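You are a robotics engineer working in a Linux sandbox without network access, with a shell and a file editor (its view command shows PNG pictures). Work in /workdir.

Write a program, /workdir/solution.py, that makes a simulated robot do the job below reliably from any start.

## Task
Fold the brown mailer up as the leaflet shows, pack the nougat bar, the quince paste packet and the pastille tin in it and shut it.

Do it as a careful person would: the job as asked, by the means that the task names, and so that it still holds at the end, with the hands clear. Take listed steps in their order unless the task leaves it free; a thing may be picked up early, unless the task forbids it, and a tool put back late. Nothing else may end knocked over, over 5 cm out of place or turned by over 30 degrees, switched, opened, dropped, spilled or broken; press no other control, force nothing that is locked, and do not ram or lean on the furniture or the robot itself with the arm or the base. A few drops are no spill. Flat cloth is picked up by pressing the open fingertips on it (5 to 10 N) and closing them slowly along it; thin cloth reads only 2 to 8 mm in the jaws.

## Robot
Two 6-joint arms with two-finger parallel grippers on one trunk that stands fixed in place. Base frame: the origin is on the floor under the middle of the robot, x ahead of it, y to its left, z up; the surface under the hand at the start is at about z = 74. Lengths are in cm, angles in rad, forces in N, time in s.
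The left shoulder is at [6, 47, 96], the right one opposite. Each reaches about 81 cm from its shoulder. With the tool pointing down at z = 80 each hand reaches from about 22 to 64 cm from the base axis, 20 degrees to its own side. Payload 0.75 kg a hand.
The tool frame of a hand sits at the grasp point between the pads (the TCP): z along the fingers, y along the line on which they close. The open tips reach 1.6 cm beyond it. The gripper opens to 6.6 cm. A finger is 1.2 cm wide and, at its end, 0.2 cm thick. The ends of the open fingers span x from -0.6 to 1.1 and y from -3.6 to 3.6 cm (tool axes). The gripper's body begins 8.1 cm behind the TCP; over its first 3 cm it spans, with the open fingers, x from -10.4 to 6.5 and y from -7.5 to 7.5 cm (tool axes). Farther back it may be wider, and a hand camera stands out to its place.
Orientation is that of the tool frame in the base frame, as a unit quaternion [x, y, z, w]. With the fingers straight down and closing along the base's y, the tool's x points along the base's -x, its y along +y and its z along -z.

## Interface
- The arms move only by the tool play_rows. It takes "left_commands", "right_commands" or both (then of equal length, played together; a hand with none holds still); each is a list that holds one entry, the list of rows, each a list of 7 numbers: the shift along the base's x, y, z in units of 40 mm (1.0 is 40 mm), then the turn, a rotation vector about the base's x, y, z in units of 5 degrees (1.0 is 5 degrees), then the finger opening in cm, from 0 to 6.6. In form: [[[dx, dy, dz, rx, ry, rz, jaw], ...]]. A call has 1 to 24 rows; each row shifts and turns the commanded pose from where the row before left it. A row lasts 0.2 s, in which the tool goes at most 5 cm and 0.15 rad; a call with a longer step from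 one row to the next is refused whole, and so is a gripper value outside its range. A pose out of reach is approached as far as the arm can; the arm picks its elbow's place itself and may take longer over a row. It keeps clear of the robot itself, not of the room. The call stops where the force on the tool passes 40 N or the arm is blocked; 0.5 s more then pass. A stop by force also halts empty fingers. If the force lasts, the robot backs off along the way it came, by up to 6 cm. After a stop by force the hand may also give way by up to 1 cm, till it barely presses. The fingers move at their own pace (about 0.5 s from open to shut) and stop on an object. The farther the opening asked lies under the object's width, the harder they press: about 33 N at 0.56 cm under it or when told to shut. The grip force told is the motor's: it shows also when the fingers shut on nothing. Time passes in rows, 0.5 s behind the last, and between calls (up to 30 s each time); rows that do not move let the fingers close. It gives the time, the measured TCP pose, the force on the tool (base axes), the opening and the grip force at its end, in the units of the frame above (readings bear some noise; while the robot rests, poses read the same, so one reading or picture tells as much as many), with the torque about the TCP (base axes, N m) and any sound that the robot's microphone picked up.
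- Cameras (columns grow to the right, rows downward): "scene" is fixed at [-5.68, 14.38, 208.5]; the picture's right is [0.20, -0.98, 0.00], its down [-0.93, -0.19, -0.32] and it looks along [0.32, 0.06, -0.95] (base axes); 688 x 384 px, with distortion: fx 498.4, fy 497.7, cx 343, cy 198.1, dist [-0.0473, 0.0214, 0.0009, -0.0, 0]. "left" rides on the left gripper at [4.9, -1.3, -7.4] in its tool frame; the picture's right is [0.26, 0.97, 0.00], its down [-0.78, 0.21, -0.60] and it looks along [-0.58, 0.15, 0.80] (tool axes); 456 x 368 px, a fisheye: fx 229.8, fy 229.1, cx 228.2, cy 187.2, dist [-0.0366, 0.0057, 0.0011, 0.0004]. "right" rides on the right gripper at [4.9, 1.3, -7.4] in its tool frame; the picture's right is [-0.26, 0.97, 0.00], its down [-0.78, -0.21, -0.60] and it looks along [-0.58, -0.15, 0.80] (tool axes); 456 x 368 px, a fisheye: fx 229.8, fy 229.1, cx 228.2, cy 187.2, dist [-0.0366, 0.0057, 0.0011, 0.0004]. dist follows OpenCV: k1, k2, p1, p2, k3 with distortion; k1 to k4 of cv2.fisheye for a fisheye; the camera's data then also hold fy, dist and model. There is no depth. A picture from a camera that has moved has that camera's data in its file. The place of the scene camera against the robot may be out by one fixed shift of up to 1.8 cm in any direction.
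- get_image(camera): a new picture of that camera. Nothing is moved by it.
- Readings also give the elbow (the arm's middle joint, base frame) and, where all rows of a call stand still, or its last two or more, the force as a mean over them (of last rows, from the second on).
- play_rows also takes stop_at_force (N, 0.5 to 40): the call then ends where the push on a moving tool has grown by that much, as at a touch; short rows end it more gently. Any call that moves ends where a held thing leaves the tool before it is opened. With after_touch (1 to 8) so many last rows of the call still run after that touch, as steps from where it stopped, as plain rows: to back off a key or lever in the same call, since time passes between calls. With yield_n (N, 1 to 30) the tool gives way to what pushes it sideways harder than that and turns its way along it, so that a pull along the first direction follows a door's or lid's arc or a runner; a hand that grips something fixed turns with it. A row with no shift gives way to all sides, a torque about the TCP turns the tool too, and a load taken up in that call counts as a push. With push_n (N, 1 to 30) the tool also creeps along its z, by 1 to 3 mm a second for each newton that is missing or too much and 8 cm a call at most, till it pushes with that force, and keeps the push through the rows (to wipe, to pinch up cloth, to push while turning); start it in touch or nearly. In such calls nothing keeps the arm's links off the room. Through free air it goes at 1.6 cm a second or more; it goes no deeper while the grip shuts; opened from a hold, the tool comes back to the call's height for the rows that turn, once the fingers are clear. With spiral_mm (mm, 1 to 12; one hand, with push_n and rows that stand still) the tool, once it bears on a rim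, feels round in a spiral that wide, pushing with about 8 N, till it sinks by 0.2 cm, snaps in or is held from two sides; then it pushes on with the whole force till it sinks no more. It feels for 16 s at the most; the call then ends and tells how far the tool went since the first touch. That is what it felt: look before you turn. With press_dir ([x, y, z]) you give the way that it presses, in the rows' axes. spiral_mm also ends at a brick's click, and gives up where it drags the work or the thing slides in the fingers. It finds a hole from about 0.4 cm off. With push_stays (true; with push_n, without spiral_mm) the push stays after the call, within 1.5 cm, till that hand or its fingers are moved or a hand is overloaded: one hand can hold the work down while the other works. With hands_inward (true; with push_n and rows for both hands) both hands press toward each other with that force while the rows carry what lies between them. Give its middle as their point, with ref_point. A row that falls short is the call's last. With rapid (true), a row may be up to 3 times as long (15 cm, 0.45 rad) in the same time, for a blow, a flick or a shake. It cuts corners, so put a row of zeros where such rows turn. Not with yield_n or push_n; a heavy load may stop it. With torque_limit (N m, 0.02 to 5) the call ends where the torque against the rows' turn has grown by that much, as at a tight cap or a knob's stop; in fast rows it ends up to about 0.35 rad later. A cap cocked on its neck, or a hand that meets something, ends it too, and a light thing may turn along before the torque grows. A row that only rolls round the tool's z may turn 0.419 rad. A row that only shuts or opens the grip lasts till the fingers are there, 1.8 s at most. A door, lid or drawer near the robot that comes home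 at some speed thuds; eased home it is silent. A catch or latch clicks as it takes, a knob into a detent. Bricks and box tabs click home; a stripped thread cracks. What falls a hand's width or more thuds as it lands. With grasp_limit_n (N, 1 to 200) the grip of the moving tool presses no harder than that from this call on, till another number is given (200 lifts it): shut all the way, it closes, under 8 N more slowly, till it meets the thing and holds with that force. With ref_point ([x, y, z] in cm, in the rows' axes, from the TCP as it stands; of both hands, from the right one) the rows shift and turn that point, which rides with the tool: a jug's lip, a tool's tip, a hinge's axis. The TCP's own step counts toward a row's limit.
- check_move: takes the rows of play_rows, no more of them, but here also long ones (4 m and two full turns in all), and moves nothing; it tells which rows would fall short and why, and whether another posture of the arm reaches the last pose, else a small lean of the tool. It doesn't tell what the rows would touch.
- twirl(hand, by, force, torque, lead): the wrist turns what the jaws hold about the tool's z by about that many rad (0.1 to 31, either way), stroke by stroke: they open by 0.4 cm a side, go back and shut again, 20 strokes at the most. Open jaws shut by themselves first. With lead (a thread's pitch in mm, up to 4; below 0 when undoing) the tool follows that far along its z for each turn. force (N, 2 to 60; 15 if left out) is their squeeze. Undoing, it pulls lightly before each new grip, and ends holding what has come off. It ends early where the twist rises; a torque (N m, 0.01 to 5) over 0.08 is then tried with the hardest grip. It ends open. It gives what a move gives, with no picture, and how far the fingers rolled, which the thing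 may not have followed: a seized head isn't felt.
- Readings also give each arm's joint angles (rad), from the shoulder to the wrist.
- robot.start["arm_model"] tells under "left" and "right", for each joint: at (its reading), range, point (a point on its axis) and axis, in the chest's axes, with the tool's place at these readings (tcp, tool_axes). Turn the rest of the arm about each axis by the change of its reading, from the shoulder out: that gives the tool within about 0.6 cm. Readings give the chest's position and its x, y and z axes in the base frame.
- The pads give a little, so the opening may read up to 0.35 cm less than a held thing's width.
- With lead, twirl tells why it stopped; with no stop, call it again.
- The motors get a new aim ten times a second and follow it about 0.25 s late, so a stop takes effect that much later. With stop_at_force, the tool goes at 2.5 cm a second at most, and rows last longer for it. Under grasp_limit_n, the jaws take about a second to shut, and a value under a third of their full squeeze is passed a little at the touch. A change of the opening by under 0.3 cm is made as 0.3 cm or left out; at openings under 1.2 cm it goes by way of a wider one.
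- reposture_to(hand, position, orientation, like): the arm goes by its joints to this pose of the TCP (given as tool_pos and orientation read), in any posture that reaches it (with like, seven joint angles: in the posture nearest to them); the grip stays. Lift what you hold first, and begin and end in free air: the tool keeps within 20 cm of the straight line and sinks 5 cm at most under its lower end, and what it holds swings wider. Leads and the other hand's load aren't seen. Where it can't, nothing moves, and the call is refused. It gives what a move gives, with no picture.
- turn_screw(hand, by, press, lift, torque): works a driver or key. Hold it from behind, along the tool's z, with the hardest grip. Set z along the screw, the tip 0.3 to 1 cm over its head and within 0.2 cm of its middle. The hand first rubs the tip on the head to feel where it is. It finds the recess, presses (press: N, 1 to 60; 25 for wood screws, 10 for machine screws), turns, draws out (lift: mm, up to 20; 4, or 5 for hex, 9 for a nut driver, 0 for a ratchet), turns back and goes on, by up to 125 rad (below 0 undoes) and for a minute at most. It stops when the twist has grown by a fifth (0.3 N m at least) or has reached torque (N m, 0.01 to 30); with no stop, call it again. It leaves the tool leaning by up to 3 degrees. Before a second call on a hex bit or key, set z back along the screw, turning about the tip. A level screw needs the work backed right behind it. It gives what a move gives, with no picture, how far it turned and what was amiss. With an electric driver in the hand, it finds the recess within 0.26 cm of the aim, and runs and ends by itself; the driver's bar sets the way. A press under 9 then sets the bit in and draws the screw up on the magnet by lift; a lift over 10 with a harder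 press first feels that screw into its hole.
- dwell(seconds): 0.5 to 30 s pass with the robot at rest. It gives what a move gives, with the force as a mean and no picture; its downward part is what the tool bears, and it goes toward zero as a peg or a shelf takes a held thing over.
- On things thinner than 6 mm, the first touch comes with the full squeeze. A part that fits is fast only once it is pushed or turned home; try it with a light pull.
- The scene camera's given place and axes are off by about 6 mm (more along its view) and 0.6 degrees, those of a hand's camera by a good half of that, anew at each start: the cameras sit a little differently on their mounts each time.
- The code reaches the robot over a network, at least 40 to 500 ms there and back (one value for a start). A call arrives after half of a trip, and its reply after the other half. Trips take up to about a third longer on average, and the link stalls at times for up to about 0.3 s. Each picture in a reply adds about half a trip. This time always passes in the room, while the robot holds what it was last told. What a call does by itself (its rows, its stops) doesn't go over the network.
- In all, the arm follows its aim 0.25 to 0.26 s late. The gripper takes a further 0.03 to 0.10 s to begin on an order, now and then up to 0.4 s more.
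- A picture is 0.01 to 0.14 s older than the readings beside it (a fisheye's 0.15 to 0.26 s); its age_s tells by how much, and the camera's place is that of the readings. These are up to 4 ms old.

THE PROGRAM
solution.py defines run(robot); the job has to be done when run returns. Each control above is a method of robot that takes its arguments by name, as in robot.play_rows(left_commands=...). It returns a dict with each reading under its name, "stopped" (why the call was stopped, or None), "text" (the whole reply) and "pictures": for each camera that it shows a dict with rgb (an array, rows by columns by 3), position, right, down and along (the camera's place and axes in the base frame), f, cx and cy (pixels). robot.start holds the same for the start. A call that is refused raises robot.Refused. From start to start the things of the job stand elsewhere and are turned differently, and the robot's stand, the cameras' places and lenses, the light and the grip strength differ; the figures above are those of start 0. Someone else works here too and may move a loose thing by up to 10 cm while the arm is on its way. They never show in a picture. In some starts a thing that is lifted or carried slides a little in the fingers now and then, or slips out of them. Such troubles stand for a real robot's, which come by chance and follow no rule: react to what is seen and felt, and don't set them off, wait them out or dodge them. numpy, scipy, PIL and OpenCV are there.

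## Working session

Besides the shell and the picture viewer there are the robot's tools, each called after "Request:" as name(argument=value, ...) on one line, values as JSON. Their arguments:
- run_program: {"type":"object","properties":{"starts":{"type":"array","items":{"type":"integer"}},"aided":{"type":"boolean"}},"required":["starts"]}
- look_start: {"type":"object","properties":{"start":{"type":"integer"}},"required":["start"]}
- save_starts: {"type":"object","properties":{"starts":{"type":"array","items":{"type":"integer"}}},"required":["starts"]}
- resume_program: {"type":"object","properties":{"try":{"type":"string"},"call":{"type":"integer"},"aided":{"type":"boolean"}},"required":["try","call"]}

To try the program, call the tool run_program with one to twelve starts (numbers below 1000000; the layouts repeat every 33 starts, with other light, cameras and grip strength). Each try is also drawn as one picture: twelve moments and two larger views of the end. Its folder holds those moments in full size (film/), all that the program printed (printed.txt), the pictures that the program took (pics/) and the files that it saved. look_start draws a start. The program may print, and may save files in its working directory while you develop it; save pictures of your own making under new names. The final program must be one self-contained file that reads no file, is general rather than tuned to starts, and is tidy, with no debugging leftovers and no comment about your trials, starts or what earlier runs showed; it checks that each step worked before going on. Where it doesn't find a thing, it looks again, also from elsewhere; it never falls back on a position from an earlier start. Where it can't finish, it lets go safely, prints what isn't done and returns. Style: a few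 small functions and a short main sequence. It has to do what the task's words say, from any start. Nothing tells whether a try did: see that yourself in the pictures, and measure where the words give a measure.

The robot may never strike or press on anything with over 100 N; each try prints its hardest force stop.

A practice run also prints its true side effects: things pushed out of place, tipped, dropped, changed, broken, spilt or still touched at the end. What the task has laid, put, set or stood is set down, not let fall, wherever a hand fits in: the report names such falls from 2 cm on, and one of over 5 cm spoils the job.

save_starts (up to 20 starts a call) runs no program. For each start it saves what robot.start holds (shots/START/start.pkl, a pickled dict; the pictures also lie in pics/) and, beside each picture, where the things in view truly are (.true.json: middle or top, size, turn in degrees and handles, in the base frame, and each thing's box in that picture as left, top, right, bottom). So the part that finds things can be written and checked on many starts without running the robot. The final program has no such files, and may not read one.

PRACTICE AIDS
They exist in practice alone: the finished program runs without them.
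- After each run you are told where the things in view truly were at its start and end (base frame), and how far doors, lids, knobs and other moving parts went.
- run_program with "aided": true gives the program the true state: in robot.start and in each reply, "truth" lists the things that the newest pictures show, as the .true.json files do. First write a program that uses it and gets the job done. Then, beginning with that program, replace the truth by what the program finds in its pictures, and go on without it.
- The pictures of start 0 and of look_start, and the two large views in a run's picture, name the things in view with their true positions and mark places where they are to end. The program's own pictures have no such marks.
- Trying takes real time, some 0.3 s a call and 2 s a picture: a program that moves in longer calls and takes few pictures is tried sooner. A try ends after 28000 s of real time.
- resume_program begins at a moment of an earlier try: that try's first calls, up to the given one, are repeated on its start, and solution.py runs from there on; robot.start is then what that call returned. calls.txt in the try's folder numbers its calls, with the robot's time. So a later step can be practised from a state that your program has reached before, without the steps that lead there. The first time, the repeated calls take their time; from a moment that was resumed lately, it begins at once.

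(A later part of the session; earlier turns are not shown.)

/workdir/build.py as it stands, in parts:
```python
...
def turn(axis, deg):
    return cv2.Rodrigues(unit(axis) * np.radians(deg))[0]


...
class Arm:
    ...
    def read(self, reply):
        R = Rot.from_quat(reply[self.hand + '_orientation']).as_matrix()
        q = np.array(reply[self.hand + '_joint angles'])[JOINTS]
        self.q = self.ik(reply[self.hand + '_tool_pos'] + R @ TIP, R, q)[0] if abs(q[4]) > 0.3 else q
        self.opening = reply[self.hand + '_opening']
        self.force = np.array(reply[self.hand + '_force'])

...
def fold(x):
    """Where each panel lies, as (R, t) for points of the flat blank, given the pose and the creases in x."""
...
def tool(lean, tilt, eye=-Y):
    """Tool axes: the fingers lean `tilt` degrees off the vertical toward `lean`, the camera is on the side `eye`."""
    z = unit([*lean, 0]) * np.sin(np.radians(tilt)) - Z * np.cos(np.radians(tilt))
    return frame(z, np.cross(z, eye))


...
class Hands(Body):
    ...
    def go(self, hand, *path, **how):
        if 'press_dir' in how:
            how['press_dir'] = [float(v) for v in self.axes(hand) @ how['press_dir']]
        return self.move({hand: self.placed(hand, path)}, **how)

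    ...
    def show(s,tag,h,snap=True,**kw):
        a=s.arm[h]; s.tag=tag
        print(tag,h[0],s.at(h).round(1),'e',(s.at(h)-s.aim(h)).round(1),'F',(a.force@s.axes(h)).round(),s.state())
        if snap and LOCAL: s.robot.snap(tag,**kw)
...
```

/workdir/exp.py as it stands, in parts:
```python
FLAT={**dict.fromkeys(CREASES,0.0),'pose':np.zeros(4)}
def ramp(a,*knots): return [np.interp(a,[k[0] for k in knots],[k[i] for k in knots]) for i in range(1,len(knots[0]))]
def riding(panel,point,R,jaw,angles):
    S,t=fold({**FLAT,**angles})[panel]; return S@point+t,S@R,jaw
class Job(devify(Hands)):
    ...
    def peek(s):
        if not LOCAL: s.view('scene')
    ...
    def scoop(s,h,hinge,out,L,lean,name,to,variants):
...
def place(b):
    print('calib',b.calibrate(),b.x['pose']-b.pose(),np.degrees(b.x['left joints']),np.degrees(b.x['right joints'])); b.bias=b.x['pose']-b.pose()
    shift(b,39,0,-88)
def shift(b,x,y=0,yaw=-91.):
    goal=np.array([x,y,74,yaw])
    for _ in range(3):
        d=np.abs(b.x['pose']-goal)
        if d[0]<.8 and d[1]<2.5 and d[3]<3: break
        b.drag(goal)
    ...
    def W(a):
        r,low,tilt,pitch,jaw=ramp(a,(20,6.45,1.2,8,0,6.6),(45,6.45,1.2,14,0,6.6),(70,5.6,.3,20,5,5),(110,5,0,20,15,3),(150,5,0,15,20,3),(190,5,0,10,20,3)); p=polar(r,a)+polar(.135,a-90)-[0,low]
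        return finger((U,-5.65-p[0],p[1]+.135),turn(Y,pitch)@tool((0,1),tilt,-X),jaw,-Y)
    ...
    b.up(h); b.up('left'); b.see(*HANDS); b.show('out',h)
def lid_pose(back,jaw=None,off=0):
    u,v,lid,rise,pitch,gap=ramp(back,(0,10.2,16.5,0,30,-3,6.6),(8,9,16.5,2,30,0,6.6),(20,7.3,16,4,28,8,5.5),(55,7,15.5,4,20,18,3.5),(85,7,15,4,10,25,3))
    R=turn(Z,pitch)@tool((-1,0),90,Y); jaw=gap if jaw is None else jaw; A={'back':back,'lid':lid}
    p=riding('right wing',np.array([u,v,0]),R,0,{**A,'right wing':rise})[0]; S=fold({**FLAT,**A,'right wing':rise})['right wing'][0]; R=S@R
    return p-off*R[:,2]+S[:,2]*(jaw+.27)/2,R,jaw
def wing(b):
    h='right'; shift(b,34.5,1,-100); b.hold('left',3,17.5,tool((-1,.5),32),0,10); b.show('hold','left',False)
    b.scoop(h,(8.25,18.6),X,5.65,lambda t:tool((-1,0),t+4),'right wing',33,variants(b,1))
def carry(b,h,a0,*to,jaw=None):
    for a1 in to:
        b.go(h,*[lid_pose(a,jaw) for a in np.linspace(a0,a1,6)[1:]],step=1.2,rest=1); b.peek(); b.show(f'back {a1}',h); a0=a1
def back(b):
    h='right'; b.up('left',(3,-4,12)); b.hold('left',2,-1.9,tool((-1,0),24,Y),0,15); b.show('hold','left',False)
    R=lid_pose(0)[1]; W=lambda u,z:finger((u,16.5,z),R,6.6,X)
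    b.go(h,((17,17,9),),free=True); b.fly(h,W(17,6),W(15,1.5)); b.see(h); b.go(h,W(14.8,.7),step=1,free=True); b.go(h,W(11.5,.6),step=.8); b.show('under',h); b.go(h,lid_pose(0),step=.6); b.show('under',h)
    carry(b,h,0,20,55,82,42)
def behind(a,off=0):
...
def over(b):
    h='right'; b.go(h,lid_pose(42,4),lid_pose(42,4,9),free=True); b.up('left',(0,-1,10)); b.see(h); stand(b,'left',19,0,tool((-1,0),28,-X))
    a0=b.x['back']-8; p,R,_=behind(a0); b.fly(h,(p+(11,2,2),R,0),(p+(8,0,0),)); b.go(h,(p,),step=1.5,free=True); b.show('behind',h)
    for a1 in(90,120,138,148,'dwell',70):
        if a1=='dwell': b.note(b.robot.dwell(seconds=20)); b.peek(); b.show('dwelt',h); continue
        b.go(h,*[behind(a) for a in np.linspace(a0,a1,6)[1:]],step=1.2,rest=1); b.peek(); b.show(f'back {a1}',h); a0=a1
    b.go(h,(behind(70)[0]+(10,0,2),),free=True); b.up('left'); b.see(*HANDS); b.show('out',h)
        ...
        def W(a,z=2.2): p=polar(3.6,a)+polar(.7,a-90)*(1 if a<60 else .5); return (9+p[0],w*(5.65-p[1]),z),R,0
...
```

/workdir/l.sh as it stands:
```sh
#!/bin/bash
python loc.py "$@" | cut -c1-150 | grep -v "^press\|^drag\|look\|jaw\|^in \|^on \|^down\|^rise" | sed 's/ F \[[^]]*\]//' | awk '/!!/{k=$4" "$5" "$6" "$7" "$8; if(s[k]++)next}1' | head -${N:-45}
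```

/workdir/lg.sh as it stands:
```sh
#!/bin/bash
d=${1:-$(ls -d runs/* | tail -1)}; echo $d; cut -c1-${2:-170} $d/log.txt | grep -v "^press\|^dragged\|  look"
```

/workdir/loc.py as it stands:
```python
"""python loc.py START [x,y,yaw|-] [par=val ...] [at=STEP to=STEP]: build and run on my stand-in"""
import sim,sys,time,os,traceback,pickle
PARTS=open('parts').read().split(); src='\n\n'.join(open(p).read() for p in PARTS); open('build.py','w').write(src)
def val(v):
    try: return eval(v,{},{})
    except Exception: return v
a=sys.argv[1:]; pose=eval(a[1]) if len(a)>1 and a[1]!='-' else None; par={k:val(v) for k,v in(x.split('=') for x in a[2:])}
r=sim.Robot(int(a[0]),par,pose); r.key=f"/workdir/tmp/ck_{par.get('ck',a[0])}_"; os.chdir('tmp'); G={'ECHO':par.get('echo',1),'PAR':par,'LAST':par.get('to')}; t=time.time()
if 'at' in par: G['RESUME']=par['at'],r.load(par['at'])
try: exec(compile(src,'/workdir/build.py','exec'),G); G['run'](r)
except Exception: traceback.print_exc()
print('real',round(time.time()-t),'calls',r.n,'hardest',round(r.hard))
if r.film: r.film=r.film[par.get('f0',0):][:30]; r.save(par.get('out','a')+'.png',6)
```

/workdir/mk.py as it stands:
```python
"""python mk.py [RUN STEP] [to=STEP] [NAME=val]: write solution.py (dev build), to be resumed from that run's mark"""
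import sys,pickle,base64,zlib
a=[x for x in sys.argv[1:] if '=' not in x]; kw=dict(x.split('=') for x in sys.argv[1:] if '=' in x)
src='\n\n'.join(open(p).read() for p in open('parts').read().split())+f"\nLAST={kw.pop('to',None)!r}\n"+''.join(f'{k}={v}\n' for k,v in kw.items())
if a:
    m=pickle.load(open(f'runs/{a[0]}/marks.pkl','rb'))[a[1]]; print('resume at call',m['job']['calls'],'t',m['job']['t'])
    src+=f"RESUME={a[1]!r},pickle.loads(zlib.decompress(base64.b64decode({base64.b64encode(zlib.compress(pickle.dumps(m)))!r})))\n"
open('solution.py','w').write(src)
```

```bash
cd /workdir && python - <<'E'
s=open('exp.py').read()
a=s.index("def lid_pose"); b=s.index("def wing(b)")
s=s[:a]+'''def lid_pose(back,u=7,jaw=None,off=0):
    v,lid,rise,pitch,gap=ramp(back,(0,16.5,0,30,-3,6.6),(20,16.5,3,28,8,6.6),(55,15.5,4,20,18,4),(85,15,4,10,25,3))
    R=turn(Z,pitch)@tool((-1,0),90,Y); jaw=gap if jaw is None else jaw; A={'back':back,'lid':lid}
    p=riding('right wing',np.array([u,v,0]),R,0,{**A,'right wing':rise})[0]; S=fold({**FLAT,**A,'right wing':rise})['right wing'][0]; R=S@R
    return p-off*R[:,2]+S[:,2]*(jaw+.27)/2,R,jaw
'''+s[b:]
s=s.replace("def carry(b,h,a0,*to,jaw=None):","def carry(b,h,a0,*to,u=7):").replace("lid_pose(a,jaw) for","lid_pose(a,u) for")
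s=s.replace("b.go(h,W(11.5,.6),step=.8); b.show('under',h); b.go(h,lid_pose(0),step=.6); b.show('under',h)\n    carry(b,h,0,20,55,82,42)",
"b.go(h,W(10.6,.6),step=.8); b.show('under',h)\n    carry(b,h,0,42,u=10.4); b.go(h,lid_pose(20,10.4),W(10.4,1.3),W(7,1.3),step=1.2); b.peek(); b.show('deeper',h); carry(b,h,12,55,88,38)")
s=s.replace("lid_pose(42,4),lid_pose(42,4,9)","lid_pose(38,7,5),lid_pose(38,7,5,9)")
open('exp.py','w').write(s)
E
./l.sh 6 - at=back to=over f0=2; python -c "
import cv2;a=cv2.imread('tmp/a.png');cv2.imwrite('tmp/a.png',cv2.resize(a,None,fx=.75,fy=.75,interpolation=3))"
```

```text
== back call 92 t 154.9
hold l [ 1.7 -1.8  0.4] e [-0.3  0.1  0. ] box[ 0.7 -0.1 -1.1] F=87 Rw=30
under r [ 8.9 16.5  3.5] e [-0. -0.  0.] box[-0.  -0.2  0. ] F=87 Rw=30
back 42 r [ 9.4 11.1  9.3] e [0.1 0.3 0. ] box[-0.  -0.2  0.1] F=87 B=35 lid=7 Rw=42
deeper r [ 5.3 16.5  4.2] e [-0. -0.  0.] box[-0.  -0.2 -0. ] F=87 B=17 Rw=30
back 55 r [ 6.4 10.1  9.3] e [0.  0.3 0.2] box[-0.  -0.2 -0. ] F=87 B=54 lid=5 Rw=29
back 88 r [6.7 4.8 9.8] e [-0.1  0.3  0.4] box[-0.  -0.2 -0. ] F=87 B=87 lid=5 Rw=29
back 38 r [ 6.1 12.4  8.1] e [ 0.  0. -0.] box[-0.  -0.2 -0. ] F=87 B=45 Rw=29
== over call 110 t 200.5
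hold l [18.8  0.1  0.6] e [-0.2  0.1  0. ] box[-0.1  0.1  0.3] F=87 B=40 Rw=29
   pressed level -0.01 z 0.56 T 
behind r [ 6.3 13.3  4.6] e [ 0.  0. -0.] box[-0.1  0.1  0.3]t3 F=87 B=46 Lo=3 Rw=32
back 90 r [6.4 6.5 8.4] e [ 0.1  0.3 -0. ] box[ 0.4 -0.   1.7]t6 F=87 B=84 Lo=3 Lt=2 Rw=30
back 120 r [5.  2.5 7. ] e [0.  0.2 0.1] box[ 0.8 -0.   2.8]t3 F=87 B=114 lid=2 Ro=2 Lo=3 Lbe=-2 Rw=30
back 138 r [3.1 1.5 4.8] e [-0.1  0.2  0.3] box[ 0.8 -0.   3. ]t3 F=87 B=132 Ro=3 Lo=3 Rbe=-3 Lbe=-3 Rw=30
back 148 r [2.8 1.  3.9] e [-0.2  0.2  0.5] box[ 0.8 -0.   3. ]t3 F=87 B=142 Ro=3 Lo=3 Rbe=-3 Lbe=-3 Rw=27
dwelt r [2.6 1.1 3.9] e [-0.4  0.3  0.5] box[ 1.1 -0.1  3.7]t3 F=87 B=140 Ro=3 Lo=3 Rbe=-3 Lbe=-3 Rw=27
back 70 r [6.3 9.2 7.9] e [-0. -0.  0.] box[ 1.3 -0.1  4.2]t3 F=87 B=88 Ro=2 Lo=2 Rw=27
out r [15.6 11.5  9.9] e [-0. -0.  0.] box[0.2 0.1 0. ]t9 F=87 B=84 Ro=2 Rw=27
== rears call 133 t 264.7
time 264.7
real 29 calls 40 hardest 35
```

View /workdir/tmp/a.png

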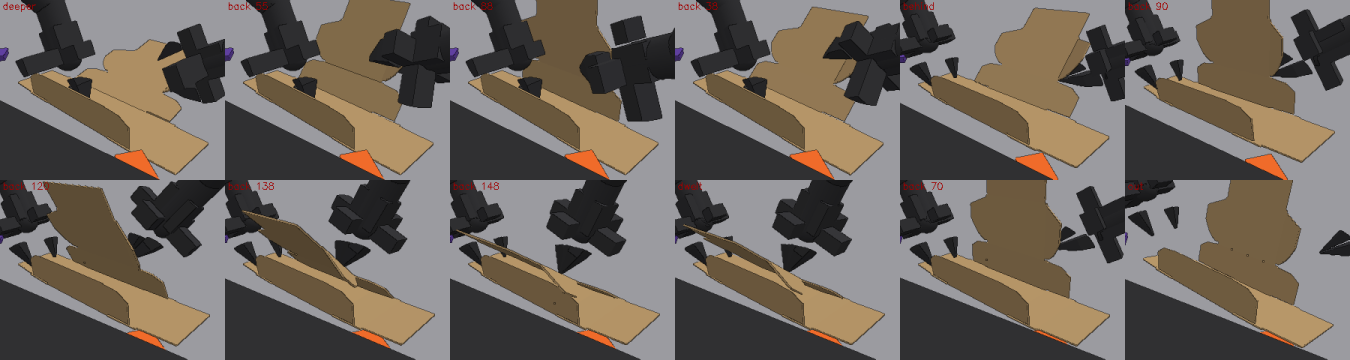

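```bash
cd /workdir && sed -i 's/shift(b,34.5,1,-100)/shift(b,35,3,-97)/; s/shift(b,39,0,-88)/shift(b,39,2,-88)/; s/d\[1\]<2.5/d[1]<1.5/' exp.py && (./l.sh 26 - to=over | grep "!!\|FAIL\|STOP\|out\|time" & ./l.sh 6 - to=over | grep "!!\|FAIL\|STOP\|out\|time"; wait); python mk.py to=over STOPS=6
```

```text
out r [ 6.3 -4.8 14.9] e [ 0. -0.  0.] box[-0.   0.  -0.4] F=88
out r [15.  12.8  9.9] e [-0. -0. -0.] box[ 0.1  0.  -0.2]t4 F=86 B=79 Ro=2 Rw=27
time 253.1
out r [ 6.3 -4.8 14.9] e [-0.  0.  0.] box[-0.1  0.1 -0.1] F=89
out r [14.6 13.9  9.9] e [-0.  -0.1 -0. ] box[0.1 0.  0.2] F=87 B=75 Rw=31
time 255.9
```

Request:
run_program(starts=[6,26,39,59], aided=true)

```text
start 6: the program ran to its end; ended at 127 s after 93 calls; force stops 0; side effects: treat box is still touched; picture: runs/021_start6/film.png
truly, at the start (base frame, cm): brown mailer middle [34.0, 12.4, 74.1], turned -94.0 degrees; nougat bar middle [26.1, 46.5, 74.8], turned 12.0 degrees; brown mailer inside top [34.4, 12.4, 74.3], turned -94.0 degrees; quince paste packet middle [24.4, -17.4, 74.8], turned -137.0 degrees; pastille tin middle [40.6, 44.3, 74.8], turned 46.0 degrees; brown mailer right outer wall middle [33.2, -0.1, 74.1], turned to -0.0 degrees (shut 90.0, open 0.0); brown mailer right front ear middle [24.5, 1.5, 74.1], turned to -0.0 degrees (shut 90.0, open 0.0); brown mailer right wall top middle [33.0, -3.7, 74.1], turned to 0.0 degrees (shut 90.0, open 0.0); brown mailer right inner wall middle [32.7, -7.2, 74.1], turned to 0.0 degrees (shut 90.0, open 0.0); brown mailer front wall middle [25.1, 13.0, 74.1], turned to 0.0 degrees (shut 90.0, open 0.0); brown mailer right back ear middle [42.0, 0.4, 74.1], turned to 0.0 degrees (shut 90.0, open 0.0);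 brown mailer back wall middle [42.9, 11.9, 74.1], turned to -0.0 degrees (shut 90.0, open 0.0); brown mailer left inner wall middle [35.3, 32.1, 74.1], turned to 0.0 degrees (shut 90.0, open 0.0); brown mailer right lid wing middle [51.0, 0.7, 74.1], turned to 0.0 degrees (shut 90.0, open 0.0); brown mailer left front ear middle [26.0, 24.5, 74.1], turned to -0.0 degrees (shut 90.0, open 0.0); brown mailer left outer wall middle [34.8, 25.0, 74.1], turned to -0.0 degrees (shut 90.0, open 0.0)
truly, at the end (base frame, cm): brown mailer middle [41.2, 1.9, 74.1], turned -82.0 degrees; nougat bar middle [26.1, 46.5, 74.8], turned 12.0 degrees; brown mailer inside top [41.6, 2.0, 74.3], turned -82.0 degrees; quince paste packet middle [24.4, -17.4, 74.8], turned -137.0 degrees; pastille tin middle [40.6, 44.3, 74.8], turned 46.0 degrees; brown mailer front wall middle [32.4, 0.8, 74.2], turned to 0.0 degrees (shut 90.0, open 0.0); brown mailer right front ear middle [34.0, -10.6, 74.2], turned to 0.0 degrees (shut 90.0, open 0.0); brown mailer back wall middle [50.0, 3.1, 74.2], turned to 0.0 degrees (shut 90.0, open 0.0); brown mailer left outer wall middle [39.5, 14.4, 74.2], turned to 0.1 degrees (shut 90.0, open 0.0); brown mailer left back ear middle [48.4, 14.5, 74.2], turned to 0.1 degrees (shut 90.0, open 0.0); brown mailer right outer wall middle [42.9, -10.6, 74.2], turned to 0.0 degrees (shut 90.0, open 0.0); brown mailer left front ear middle [31.0, 12.2, 74.2], turned to 0.0 degrees (shut 90.0, open 0.0); brown mailer right back ear middle [51.4, -8.3, 74.2], turned to 0.0 degrees (shut 90.0, open 0.0); brown mailer left wall top middle [39.1, 18.0, 74.2], turned to 0.1 degrees (shut 90.0, open 0.0); brown mailer right wall top middle [43.3, -14.1, 74.2],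 turned to 0.1 degrees (shut 90.0, open 0.0); brown mailer lid middle [58.7, 4.3, 74.2], turned to -0.0 degrees (shut 90.0, open 0.0)
truly, parts that move: brown mailer right outer wall turns from 90 (shut) to 0 (open) degrees: -0 at the start, -0 to -0 on the way, 0 at the end; brown mailer right front ear turns from 90 (shut) to 0 (open) degrees: -0 at the start, -0 to -0 on the way, 0 at the end; brown mailer right wall top turns from 90 (shut) to 0 (open) degrees: 0 at the start, 0 to 0.1 on the way, 0.1 at the end; brown mailer right inner wall turns from 90 (shut) to 0 (open) degrees: 0 at the start, 0 to 0 on the way, -0 at the end; brown mailer front wall turns from 90 (shut) to 0 (open) degrees: 0 at the start, 0 to 5 on the way, 0 at the end; brown mailer right back ear turns from 90 (shut) to 0 (open) degrees: 0 at the start, 0 to 0 on the way, 0 at the end; brown mailer back wall turns from 90 (shut) to 0 (open) degrees: -0 at the start, -0 to -0 on the way, 0 at the end; brown mailer left inner wall turns from 90 (shut) to 0 (open) degrees: 0 at the start, 0 to 0 on the way, -0 at the end

start 26: the program ran to its end; ended at 305 s after 210 calls; force stops 0; side effects: none; picture: runs/021_start26/film.png
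truly, at the start (base frame, cm): brown mailer middle [35.4, 8.8, 74.1], turned -106.0 degrees; nougat bar middle [24.3, 36.8, 74.8], turned -24.0 degrees; brown mailer inside top [35.8, 8.7, 74.3], turned -106.0 degrees; quince paste packet middle [24.2, -23.4, 74.8], turned -14.0 degrees; pastille tin middle [45.0, 44.9, 74.8], turned -174.0 degrees; brown mailer right outer wall middle [31.8, -3.3, 74.1], turned to -0.0 degrees (shut 90.0, open 0.0); brown mailer right back ear middle [40.6, -4.7, 74.1], turned to 0.0 degrees (shut 90.0, open 0.0); brown mailer right wall top middle [30.8, -6.7, 74.1], turned to 0.0 degrees (shut 90.0, open 0.0); brown mailer right inner wall middle [29.8, -10.1, 74.1], turned to 0.0 degrees (shut 90.0, open 0.0); brown mailer left inner wall middle [41.0, 27.7, 74.1], turned to 0.0 degrees (shut 90.0, open 0.0); brown mailer right front ear middle [23.7, 0.2, 74.1], turned to -0.0 degrees (shut 90.0, open 0.0); brown mailer back wall middle [43.9, 6.3, 74.1], turned to -0.0 degrees (shut 90.0, open 0.0); brown mailer right lid wing middle [49.3, -6.4, 74.1], turned to 0.0 degrees (shut 90.0, open 0.0); brown mailer left wall top middle [40.0, 24.3, 74.1], turned to 0.0 degrees (shut 90.0, open 0.0); brown mailer left front ear middle [30.2, 22.3, 74.1], turned to -0.0 degrees (shut 90.0, open 0.0); brown mailer left outer wall middle [38.9, 20.9, 74.1], turned to -0.0 degrees (shut 90.0, open 0.0)
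truly, at the end (base frame, cm): brown mailer middle [26.4, 11.1, 75.3], turned -96.0 degrees; nougat bar middle [24.6, 37.5, 74.8], turned -17.0 degrees; brown mailer inside top [26.8, 11.1, 75.4], turned -96.0 degrees; quince paste packet middle [24.2, -23.4, 74.8], turned -14.0 degrees; pastille tin middle [45.0, 44.9, 74.8], turned -174.0 degrees; brown mailer left back ear middle [36.0, 21.6, 75.3], turned to -1.5 degrees (shut 90.0, open 0.0); brown mailer left lid wing middle [44.4, 19.8, 75.8], turned to 0.0 degrees (shut 90.0, open 0.0); brown mailer left outer wall middle [27.7, 23.6, 75.3], turned to -0.0 degrees (shut 90.0, open 0.0); brown mailer left wall top middle [28.1, 27.2, 75.3], turned to 0.8 degrees (shut 90.0, open 0.0); brown mailer right lid wing middle [42.5, -0.5, 77.5], turned to 47.6 degrees (shut 90.0, open 0.0); brown mailer back wall middle [34.9, 10.2, 75.4], turned to 33.3 degrees (shut 90.0, open 0.0); brown mailer left inner wall middle [28.5, 30.7, 75.4], turned to 0.4 degrees (shut 90.0, open 0.0); brown mailer left front ear middle [22.3, 23.1, 79.6], turned to -0.9 degrees (shut 90.0, open 0.0); brown mailer lid middle [43.3, 9.3, 75.8], turned to -30.0 degrees (shut 90.0, open 0.0); brown mailer right back ear middle [33.5, -1.2, 75.4], turned to 1.3 degrees (shut 90.0, open 0.0); brown mailer front wall middle [21.1, 11.7, 79.7], turned to 83.6 degrees (shut 90.0, open 0.0)
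truly, parts that move: brown mailer right outer wall turns from 90 (shut) to 0 (open) degrees: -0 at the start, -0.8 to 0.3 on the way, 0.3 at the end; brown mailer right back ear turns from 90 (shut) to 0 (open) degrees: 0 at the start, 0 to 1.8 on the way, 1.3 at the end; brown mailer right wall top turns from 90 (shut) to 0 (open) degrees: 0 at the start, 0 to 0.2 on the way, 0.1 at the end; brown mailer right inner wall turns from 90 (shut) to 0 (open) degrees: 0 at the start, 0 to 0 on the way, 0 at the end; brown mailer left inner wall turns from 90 (shut) to 0 (open) degrees: 0 at the start, 0 to 1.9 on the way, 0.4 at the end; brown mailer right front ear turns from 90 (shut) to 0 (open) degrees: -0 at the start, -11.1 to -0 on the way, -1 at the end; brown mailer back wall turns from 90 (shut) to 0 (open) degrees: -0 at the start, -0 to 78.4 on the way, 33.3 at the end; brown mailer right lid wing turns from 90 (shut) to 0 (open) degrees: 0 at the start, 0 to 90 on the way, 47.6 at the end

start 39: the program ran to its end; ended at 338 s after 211 calls; force stops 1, the hardest at 40 N; side effects: none; picture: runs/021_start39/film.png
truly, at the start (base frame, cm): brown mailer middle [34.0, 12.4, 74.1], turned -94.0 degrees; nougat bar middle [26.1, 46.5, 74.8], turned 12.0 degrees; brown mailer inside top [34.4, 12.4, 74.3], turned -94.0 degrees; quince paste packet middle [24.4, -17.4, 74.8], turned -137.0 degrees; pastille tin middle [40.6, 44.3, 74.8], turned 46.0 degrees; brown mailer right front ear middle [24.5, 1.5, 74.1], turned to -0.0 degrees (shut 90.0, open 0.0); brown mailer right outer wall middle [33.2, -0.1, 74.1], turned to -0.0 degrees (shut 90.0, open 0.0); brown mailer right wall top middle [33.0, -3.7, 74.1], turned to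 0.0 degrees (shut 90.0, open 0.0); brown mailer front wall middle [25.1, 13.0, 74.1], turned to 0.0 degrees (shut 90.0, open 0.0); brown mailer right inner wall middle [32.7, -7.2, 74.1], turned to 0.0 degrees (shut 90.0, open 0.0); brown mailer right back ear middle [42.0, 0.4, 74.1], turned to 0.0 degrees (shut 90.0, open 0.0); brown mailer back wall middle [42.9, 11.9, 74.1], turned to -0.0 degrees (shut 90.0, open 0.0); brown mailer left inner wall middle [35.3, 32.1, 74.1], turned to 0.0 degrees (shut 90.0, open 0.0); brown mailer left wall top middle [35.0, 28.6, 74.1], turned to 0.0 degrees (shut 90.0, open 0.0); brown mailer left front ear middle [26.0, 24.5, 74.1], turned to -0.0 degrees (shut 90.0, open 0.0); brown mailer left outer wall middle [34.8, 25.0, 74.1], turned to -0.0 degrees (shut 90.0, open 0.0)
truly, at the end (base frame, cm): brown mailer middle [30.2, 5.5, 75.2], turned -89.0 degrees; nougat bar middle [26.1, 46.5, 74.8], turned 12.0 degrees; brown mailer inside top [30.6, 5.5, 75.2], turned -89.0 degrees; quince paste packet middle [24.1, -17.5, 74.8], turned -137.0 degrees; pastille tin middle [40.6, 44.3, 74.8], turned 46.0 degrees; brown mailer left back ear middle [38.2, 17.2, 75.7], turned to 1.1 degrees (shut 90.0, open 0.0); brown mailer left wall top middle [29.8, 21.7, 75.2], turned to 7.5 degrees (shut 90.0, open 0.0); brown mailer left inner wall middle [29.9, 25.2, 75.7], turned to 1.2 degrees (shut 90.0, open 0.0); brown mailer left outer wall middle [29.9, 18.1, 75.2], turned to -0.0 degrees (shut 90.0, open 0.0); brown mailer right back ear middle [38.7, -5.8, 75.7], turned to 1.3 degrees (shut 90.0, open 0.0); brown mailer right lid wing middle [47.5, -2.4, 78.7], turned to 87.7 degrees (shut 90.0, open 0.0); brown mailer left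 front ear middle [24.4, 16.9, 79.3], turned to -0.9 degrees (shut 90.0, open 0.0); brown mailer left lid wing middle [46.6, 16.5, 76.3], turned to 0.1 degrees (shut 90.0, open 0.0); brown mailer right inner wall middle [30.7, -14.2, 75.4], turned to 0.5 degrees (shut 90.0, open 0.0); brown mailer right wall top middle [30.6, -10.7, 75.3], turned to 0.7 degrees (shut 90.0, open 0.0); brown mailer right outer wall middle [30.5, -7.1, 75.2], turned to 1.1 degrees (shut 90.0, open 0.0)
truly, parts that move: brown mailer right front ear turns from 90 (shut) to 0 (open) degrees: -0 at the start, -5.1 to -0 on the way, -1 at the end; brown mailer right outer wall turns from 90 (shut) to 0 (open) degrees: -0 at the start, -0.8 to 1.1 on the way, 1.1 at the end; brown mailer right wall top turns from 90 (shut) to 0 (open) degrees: 0 at the start, 0 to 0.7 on the way, 0.7 at the end; brown mailer front wall turns from 90 (shut) to 0 (open) degrees: 0 at the start, 0 to 137.4 on the way, 81.2 at the end; brown mailer right inner wall turns from 90 (shut) to 0 (open) degrees: 0 at the start, 0 to 0.5 on the way, 0.5 at the end; brown mailer right back ear turns from 90 (shut) to 0 (open) degrees: 0 at the start, 0 to 1.3 on the way, 1.3 at the end; brown mailer back wall turns from 90 (shut) to 0 (open) degrees: -0 at the start, -0 to 87.8 on the way, 39.7 at the end; brown mailer left inner wall turns from 90 (shut) to 0 (open) degrees: 0 at the start, 0 to 5.8 on the way, 1.2 at the end

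start 59: the program ran to its end; ended at 100 s after 93 calls; force stops 0; side effects: treat box is still touched; picture: runs/021_start59/film.png
truly, at the start (base frame, cm): brown mailer middle [35.4, 8.8, 74.1], turned -106.0 degrees; nougat bar middle [24.3, 36.8, 74.8], turned -24.0 degrees; brown mailer inside top [35.8, 8.7, 74.3], turned -106.0 degrees; quince paste packet middle [24.2, -23.4, 74.8], turned -14.0 degrees; pastille tin middle [45.0, 44.9, 74.8], turned -174.0 degrees; brown mailer right outer wall middle [31.8, -3.3, 74.1], turned to -0.0 degrees (shut 90.0, open 0.0); brown mailer right front ear middle [23.7, 0.2, 74.1], turned to -0.0 degrees (shut 90.0, open 0.0); brown mailer right wall top middle [30.8, -6.7, 74.1], turned to 0.0 degrees (shut 90.0, open 0.0); brown mailer right inner wall middle [29.8, -10.1, 74.1], turned to 0.0 degrees (shut 90.0, open 0.0); brown mailer right back ear middle [40.6, -4.7, 74.1], turned to 0.0 degrees (shut 90.0, open 0.0); brown mailer front wall middle [26.9, 11.3, 74.1], turned to 0.0 degrees (shut 90.0, open 0.0); brown mailer back wall middle [43.9, 6.3, 74.1], turned to -0.0 degrees (shut 90.0, open 0.0); brown mailer left front ear middle [30.2, 22.3, 74.1], turned to -0.0 degrees (shut 90.0, open 0.0); brown mailer left inner wall middle [41.0, 27.7, 74.1], turned to 0.0 degrees (shut 90.0, open 0.0); brown mailer left wall top middle [40.0, 24.3, 74.1], turned to 0.0 degrees (shut 90.0, open 0.0); brown mailer right lid wing middle [49.3, -6.4, 74.1], turned to 0.0 degrees (shut 90.0, open 0.0)
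truly, at the end (base frame, cm): brown mailer middle [41.4, 2.3, 74.1], turned -84.0 degrees; nougat bar middle [24.3, 36.8, 74.8], turned -24.0 degrees; brown mailer inside top [41.8, 2.3, 74.3], turned -84.0 degrees; quince paste packet middle [24.2, -23.4, 74.8], turned -14.0 degrees; pastille tin middle [45.0, 44.9, 74.8], turned -174.0 degrees; brown mailer right front ear middle [33.8, -10.0, 74.2], turned to 0.0 degrees (shut 90.0, open 0.0); brown mailer back wall middle [50.3, 3.2, 74.2], turned to 0.0 degrees (shut 90.0, open 0.0); brown mailer front wall middle [32.6, 1.4, 74.2], turned to 0.0 degrees (shut 90.0, open 0.0); brown mailer left outer wall middle [40.2, 14.8, 74.2], turned to 0.1 degrees (shut 90.0, open 0.0); brown mailer left back ear middle [49.0, 14.6, 74.2], turned to 0.1 degrees (shut 90.0, open 0.0); brown mailer right outer wall middle [42.6, -10.3, 74.2], turned to 0.0 degrees (shut 90.0, open 0.0); brown mailer right back ear middle [51.3, -8.3, 74.2], turned to 0.0 degrees (shut 90.0, open 0.0); brown mailer left front ear middle [31.5, 12.9, 74.2], turned to 0.0 degrees (shut 90.0, open 0.0); brown mailer left wall top middle [39.8, 18.4, 74.2], turned to 0.2 degrees (shut 90.0, open 0.0); brown mailer right wall top middle [43.0, -13.8, 74.2], turned to 0.1 degrees (shut 90.0, open 0.0); brown mailer lid middle [59.0, 4.0, 74.2], turned to -0.0 degrees (shut 90.0, open 0.0)
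truly, parts that move: brown mailer right outer wall turns from 90 (shut) to 0 (open) degrees: -0 at the start, -0 to -0 on the way, 0 at the end; brown mailer right front ear turns from 90 (shut) to 0 (open) degrees: -0 at the start, -0 to -0 on the way, 0 at the end; brown mailer right wall top turns from 90 (shut) to 0 (open) degrees: 0 at the start, 0 to 0.2 on the way, 0.1 at the end; brown mailer right inner wall turns from 90 (shut) to 0 (open) degrees: 0 at the start, 0 to 0 on the way, -0 at the end; brown mailer right back ear turns from 90 (shut) to 0 (open) degrees: 0 at the start, 0 to 0 on the way, 0 at the end; brown mailer front wall turns from 90 (shut) to 0 (open) degrees: 0 at the start, 0 to 5.9 on the way, 0 at the end; brown mailer back wall turns from 90 (shut) to 0 (open) degrees: -0 at the start, -0 to -0 on the way, 0 at the end; brown mailer left front ear turns from 90 (shut) to 0 (open) degrees: -0 at the start, -0 to -0 on the way, 0 at the end
```

```bash
cd /workdir
for s in 6 59; do ./lg.sh runs/021_start$s 120 | tail -n +4 | grep -v "^off" | sed 's/box.*\]/&/' | paste -sd' ' | sed 's/ down/\ndown/g; s/ rise/\n   rise/g; s/ in r/\n   in r/g; s/  */ /g'; done
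```

```text
== front call 30 t 40.2 hold l [0.4 2.6 0.3] e [-0.6 0.3 0. ] F [12. -9. 19.] box[-0.3 0.4 -0.8] 
down (8, 4, 0.1) r [ 5.6 -9.4 0.6] e [ 0.1 -0. 0. ] F [ 16. -10. 9.] box[-0.1 0. -0.7] on r [ 5.5 -9.6 0.4] e [ 0. -0.2 -0.1] F [-3. -1. 15.] box[-0.4 -0.1 -0.7] 
 in r [ 5.5 -9.8 0.4] e [ 0. -0.4 -0.1] F [-1. -4. 15.] box[-0.4 0. -0.7] jaw 4.13
 rise r [ 5.6 -9.9 0.8] e [ 0.1 -0.6 -1.3] F [ 2. -5. -8.] box[-0.9 -0.1 -1.7] F=4 jaw 2.61
 rise r [ 5.4 -7.8 4.2] e [-0.1 0.2 -0.7] F [-8. 5. -5.] box[-1. 0. -1.7] jaw 0.0
down (12, 3, 0.2) r [ 5.6 -9.4 0.8] e [ 0.1 -0. 0. ] F [12. -8. 11.] box[-0.1 -0. -0.2] on r [ 5.4 -9.7 0.6] e [-0.1 -0.3 -0. ] F [10. -9. 12.] box[-0.3 -0.1 -0.2] 
 in r [ 5.4 -9.7 0.6] e [-0.1 -0.3 -0. ] F [10. -9. 15.] box[-0.3 -0.1 -0.2] jaw 4.5
 rise r [ 5.5 -10. 1. ] e [ 0. -0.6 -1.3] F [ 2. -4. -8.] box[-0.4 -0.1 -1.2] F=5 jaw 3.62
 rise r [ 5.4 -8.2 4.1] e [-0.1 -0.1 -0.9] F [ 2. -2. -7.] box[-0.4 -0.1 -1.2] jaw 2.24
down (8, 3, 0.3) r [ 5.5 -9.4 0.6] e [-0. 0. 0.] F [ 14. -10. 11.] box[-0.1 -0.1 -0.8] on r [ 5.4 -9.7 0.4] e [-0.1 -0.3 0.2] F [ 15. -13. 19.] box[-0.3 -0.1 -0.8] 
 in r [ 5.4 -9.7 0.4] e [-0.1 -0.3 0.1] F [ 16. -13. 20.] box[-0.3 -0.1 -0.8] jaw 4.56
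 rise r [ 5.5 -9.8 0.7] e [-0. -0.6 -1.4] F [ 3. -6. -8.] box[-0.3 -0.1 -0.8] F=3 jaw 4.13
 rise r [ 5.3 -7.8 4.1] e [-0.2 0.2 -0.7] F [-7. 4. -5.] box[-0.4 -0.1 -0.8] jaw 2.43
down (8, 6, 0.1) r [ 5.6 -9.4 0.6] e [0.1 0. 0. ] F [10. -7. 10.] box[-0.1 -0.1 -0.3] on r [ 5.5 -9.8 0.4] e [ 0. -0.4 -0.1] F [ 12. -11. 12.] box[-0.2 -0.1 -0.3] 
 in r [ 5.5 -9.8 0.4] e [ 0. -0.5 -0.1] F [ 6. -8. 18.] box[-0.2 -0.1 -0.3] jaw 4.34
 rise r [ 5.7 -10.3 0.6] e [ 0.2 -1. -1.5] F [ 2. -7. -9.] box[-0.4 -0.1 -1.3] F=2 jaw 2.91
 rise r [ 5.4 -8. 4. ] e [-0.1 -0. -0.8] F [ 3. -1. -5.] box[-0.6 -0.1 -2.3] jaw 0.1 FAILED scoop time 126.2
== front call 31 t 38.1 hold l [0.3 2.9 0.3] e [-0.7 0.6 0. ] F [10. -9. 20.] box[-0.4 0.3 0.6] 
down (8, 6, 0.1) r [ 5.6 -9.3 0.7] e [0.1 0.1 0. ] F [-6. 3. 7.] box[-0. 0. 0.5] on r [ 5.4 -9.5 0.8] e [-0.1 -0.1 0.2] F [ 5. -5. 3.] box[-0.4 0.1 -0.5] 
 in r [ 5.3 -9.5 0.8] e [-0.2 -0.2 0.2] F [ 4. -3. 2.] box[-0.8 0.1 -0.5] jaw 2.95
 rise r [ 5.6 -9.2 2.1] e [ 0.1 0.1 -0.1] F [-1. 0. -7.] box[-0.8 0.1 -0.5] jaw 0.0
down (12, 4, 0.3) r [ 5.4 -9.4 1. ] e [-0.1 0.1 0. ] F [-3. 0. 12.] box[0. 0. 0.7] on r [ 5.3 -9.7 0.7] e [-0.2 -0.3 0.1] F [ 2. -5. 11.] box[-0.2 0. -0.3] 
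 in r [ 5.3 -10. 0.7] e [-0.2 -0.6 0. ] F [ 5. -8. 13.] box[-0.3 0. -0.3] jaw 3.77
 rise r [ 5.5 -9.2 2.1] e [-0. 0.1 -0.4] F [-4. 2. -6.] box[-0.6 0.1 -1.3] jaw 1.09
 rise r [ 5.4 -8. 4.5] e [-0.1 0. -0.7] F [-0. -0. -6.] box[-0.6 0.1 -1.3] jaw 0.0
down (8, 2, 0.1) r [ 5.2 -9.2 0.7] e [-0.3 0.1 0. ] F [-11. 6. 2.] box[-0. 0.1 0.5] on r [ 5.3 -9.7 0.6] e [-0.2 -0.3 -0.1] F [-8. 1. -1.] box[-0.2 0.1 -0.5] 
 in r [ 5.4 -9.8 0.7] e [-0.1 -0.4 0. ] F [11. -9. -0.] box[-0.2 0.1 -0.5] F=2 jaw 4.07
 rise r [ 5.4 -9.8 1. ] e [-0.1 -0.5 -1.2] F [-1. -3. -8.] box[-0.3 0.1 -0.5] F=4 jaw 4.05
 rise r [ 5.5 -8.1 4. ] e [ 0. -0.1 -1. ] F [ 1. 0. -6.] box[-0.3 0.1 -0.5] jaw 2.81
down (8, 4, 0.1) r [ 5.4 -9.2 0.7] e [-0.1 0.1 0. ] F [-9. 5. 9.] box[-0.1 0.1 0.1] on r [ 5.6 -9.8 0.5] e [ 0.1 -0.4 -0.1] F [-1. -3. 5.] box[-0.2 0.1 0.1] 
 in r [ 5.6 -10. 0.5] e [ 0.1 -0.6 -0.1] F [ 13. -12. 11.] box[-0.2 0.1 0.1] jaw 3.86
 rise r [ 5.7 -10.2 1.2] e [ 0.2 -0.9 -1.1] F [-0. -4. -9.] box[-0.3 0.1 -0.9] F=6 jaw 3.16
 rise r [ 5.6 -8.2 4.3] e [ 0.1 -0.1 -0.7] F [ 0. -1. -6.] box[-0.3 0.1 -0.9] jaw 1.76 FAILED scoop time 99.4
```

```bash
cd /workdir && ./lg.sh runs/021_start39 140 | tail -n +4 | sed 's/  */ /g' | grep -v "^on\|^off\|^down"
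```

```text
== front call 30 t 41.5
hold l [0.4 2.8 0.5] e [-0.6 0.5 0. ] F [12. -9. 20.] box[-0.5 0.4 0.1] 
in r [ 5.5 -9.8 0.5] e [ 0. -0.4 -0.1] F [ 0. -5. 6.] box[-0.6 -0.1 -2. ] 
 jaw 3.44
rise r [ 5.5 -9.2 1.9] e [-0. 0.1 -0.4] F [ 3. -1. -6.] box[-0.9 0. -3. ] 
 jaw 1.05
rise r [ 5.3 -8. 4.5] e [-0.2 0.1 -0.6] F [ 1. -2. -6.] box[-0.9 0. -3. ] 
 jaw 0.0
in r [ 5.3 -9.9 0.4] e [-0.2 -0.5 0.1] F [ 15. -15. 17.] box[-0.3 -0.1 -0.8] 
 jaw 4.12
rise r [ 5.5 -10. 0.9] e [ 0. -0.7 -1.2] F [ 3. -6. -8.] box[-0.5 -0.1 -0.8] F=6
 jaw 3.38
rise r [ 5.6 -9.1 3. ] e [ 0.1 -1.1 -1.9] F [ 6. -10. -9.] box[-0.8 -0.1 -1.8] F=25
 jaw 3.5
in r [ 5.2 -9.9 0.3] e [-0.3 -0.5 -0.1] F [ 3. -7. 13.] box[-0.2 -0.2 -0.5] F=6
 jaw 4.03
rise r [ 5.3 -10.1 0.8] e [-0.2 -0.8 -1.2] F [ 2. -8. -6.] box[-0.3 -0.1 -0.5] F=12
 jaw 3.19
rise r [ 5.4 -9.2 3.2] e [-0.1 -1.2 -1.6] F [ 7. -12. -6.] box[-0.3 -0.1 -1.5] F=35
 jaw 2.85
front 95 r [ 5.2 -3.8 5.5] e [-0.4 -0.3 -0.3] F [-12. 5. -3.] box[-0.4 -0.2 -1.5] F=88
front 125 r [ 5.9 -1.3 5.1] e [0.2 0.1 0.4] F [ 8. -13. 3.] box[-0.4 -0.1 -1.5] F=122
front 138 r [ 6. -0.3 4.5] e [0.3 0.3 0.5] F [ 7. -14. 4.] box[-0.4 -0.1 -1.5] F=135
dwelt r [ 6. -0.1 4.4] e [0.4 0.5 0.4] F [ 2. -8. 4.] box[-0.4 -0.1 -1.5] Rfe=-5 F=137 Lfe=-5
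front 70 r [ 5.8 -5.1 5.9] e [0.3 0.2 0. ] F [11. -8. 1.] box[-0.4 -0.1 -1.5] F=82
out r [ 6.1 -4. 15.1] e [-0.3 0.3 0.2] F [-0. 1. -5.] box[-0.1 -0.1 -0.2] F=82
== wing call 99 t 144.9
hold l [ 2.8 17.9 0.6] e [-0.2 0.4 0. ] F [ 8. -11. 13.] box[-0.3 0.1 -0.3] F=81?
in r [11.6 18.9 0.5] e [0.3 0.3 0.1] F [ 3. 2. 15.] box[-0.3 -0.1 -0.7] F=81?
 jaw 4.53
rise r [12. 18.7 0.8] e [ 0.9 0.1 -1.5] F [11. -6. -4.] box[-0.3 -0.1 -0.7] F=81? Rw=4
 jaw 3.56
rise r [11.6 19. 2.6] e [ 1.3 0.4 -1.5] F [13. -6. -4.] box[-0.4 -0. -1.7] F=81? Rw=23
 jaw 3.56
in r [12. 19.1 0.4] e [ 0.8 0.5 -0.3] F [-5. 13. 2.] box[-0.2 -0. -0.7] F=81? Rw=5
 jaw 3.35
rise r [12.3 19.2 1.3] e [ 1.2 0.6 -1. ] F [ 15. -10. -3.] box[-0.3 0.1 -1.7] F=81? Rw=16
 jaw 2.39
rise r [11.4 19.3 3.2] e [ 1.1 0.7 -1. ] F [-1. 8. 2.] box[-0.4 0.2 -1.7] F=81? Rw=47
 jaw 1.27
== back call 154 t 214.5
hold l [ 1.4 -1.5 0.5] e [-0.6 0.4 0. ] F [ 8. -6. 16.] box[ 0.9 0.4 -2.1] F=81 Rw=20
under r [ 9.1 16.4 3.2] e [ 0.2 -0.1 -0.3] F [ 7. -12. 7.] box[-0.1 -0.2 -0.6] F=81 Rw=20
back 42 r [ 9.8 11.8 8.5] e [ 0.5 1. -0.8] F [ -5. 14. -10.] box[-0.1 -0.2 -0.6] F=81 B=28 Rw=40 lid=6
deeper r [ 5.5 16.2 3.5] e [ 0.2 -0.3 -0.7] F [ 9. -12. 6.] box[-0.2 -0.2 -0.6] F=81 B=9 Rw=21
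back 55 r [ 7.1 11. 8.3] e [ 0.7 1.1 -0.8] F [-5. 14. -9.] box[-0.2 -0.1 -0.6] F=81 B=47 Rw=22 lid=6
back 88 r [7.6 6.2 9.3] e [ 0.9 1.7 -0.1] F [-5. 12. -7.] box[-0.2 -0.1 -0.6] F=81 B=79 Rw=22 lid=6
back 38 r [ 6.2 12.9 7.8] e [ 0.2 0.5 -0.3] F [ 6. -11. 5.] box[-0.2 -0.1 -0.6] F=81 B=37 Rw=22
== over call 178 t 263.2
hold l [18.6 0.4 0.7] e [-0.4 0.4 0. ] F [ 8. -8. 17.] box[-0.6 1.1 0.8] F=81? B=32? Rw=21
 pressed level -0.54 z 0.682 F [ 7.75 -8.35 16.8 ] T [ 0.23 0.14 -0.03]
 yield level -0.42 z 0.688 F [ 1.57 -5.21 17.4 ] T [-0.01 0.12 0.17]
 yield level -0.29 z 0.678 F [-0.62 -3.2 15.3 ] T [-0.02 -0.03 0.1 ]
behind r [ 8.1 15. 2.4] e [ 1.8 0.9 -0.6] F [ 19. -14. 9.] box[-1.1 1.3 -0.2]t4 F=81? B=20 Lt=2 Lo=2 Rw=49
back 90 r [6.6 8.1 9.4] e [0.3 1.9 1. ] F [ 8. 20. 3.] box[-0.9 0.9 -0.2]t13 F=81? B=78 Li=2 Lt=9 Lo=2 Lbe=-2 Rw=55 lid=-59
back 120 r [4.7 4.4 8.9] e [-0.3 2.1 2. ] F [16. 4. 8.] box[1.5 0.3 6.8]t23 F=81? B=88 Li=6 Lt=14 Lo=3 Lbe=-2 Rw=123 lid=-57
STOP stopped in row 5 (right hand): the force on the tool passed its limit at 40 N (the readings are from after the stop); the commanded pos
back 138 r [5.1 5.7 7.5] e [0. 0. 0.] F [-6. 12. -2.] box[2. 0. 7.8]t25 F=81? B=72 Li=6 Lt=17 Lo=2 Rw=127 lid=-65
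back 148 r [3.3 2.8 2.6] e [ 0.3 1.9 -0.8] F [10. 19. 6.] box[ 4.9 -4.1 4.8]t13 F=81? B=75 Lt=12 Lo=2 Rw=147 lid=-78
dwelt r [2.9 2.3 2.7] e [-0.1 1.4 -0.7] F [11. 13. 5.] box[ 5.3 -4.5 5.8]t14 F=81? B=76 Lt=12 Lo=2 Rw=147 lid=-78
back 70 r [4.4 7.4 5.8] e [-1.9 -1.8 -2.1] F [ 8. -14. 5.] box[ 4.2 -4.3 -1.2]t3 F=81? B=45 Lt=8 Rw=88 lid=-40
 LOST
out r [18.2 12.1 7.9] e [-2. -1.2 -1.9] F [-5. 10. -7.] box[0. 0. 0.]t10 F=81? B=40? Lt=8 Rw=88 lid=-40?
== rears call 211 t 336.1
time 336.1
```

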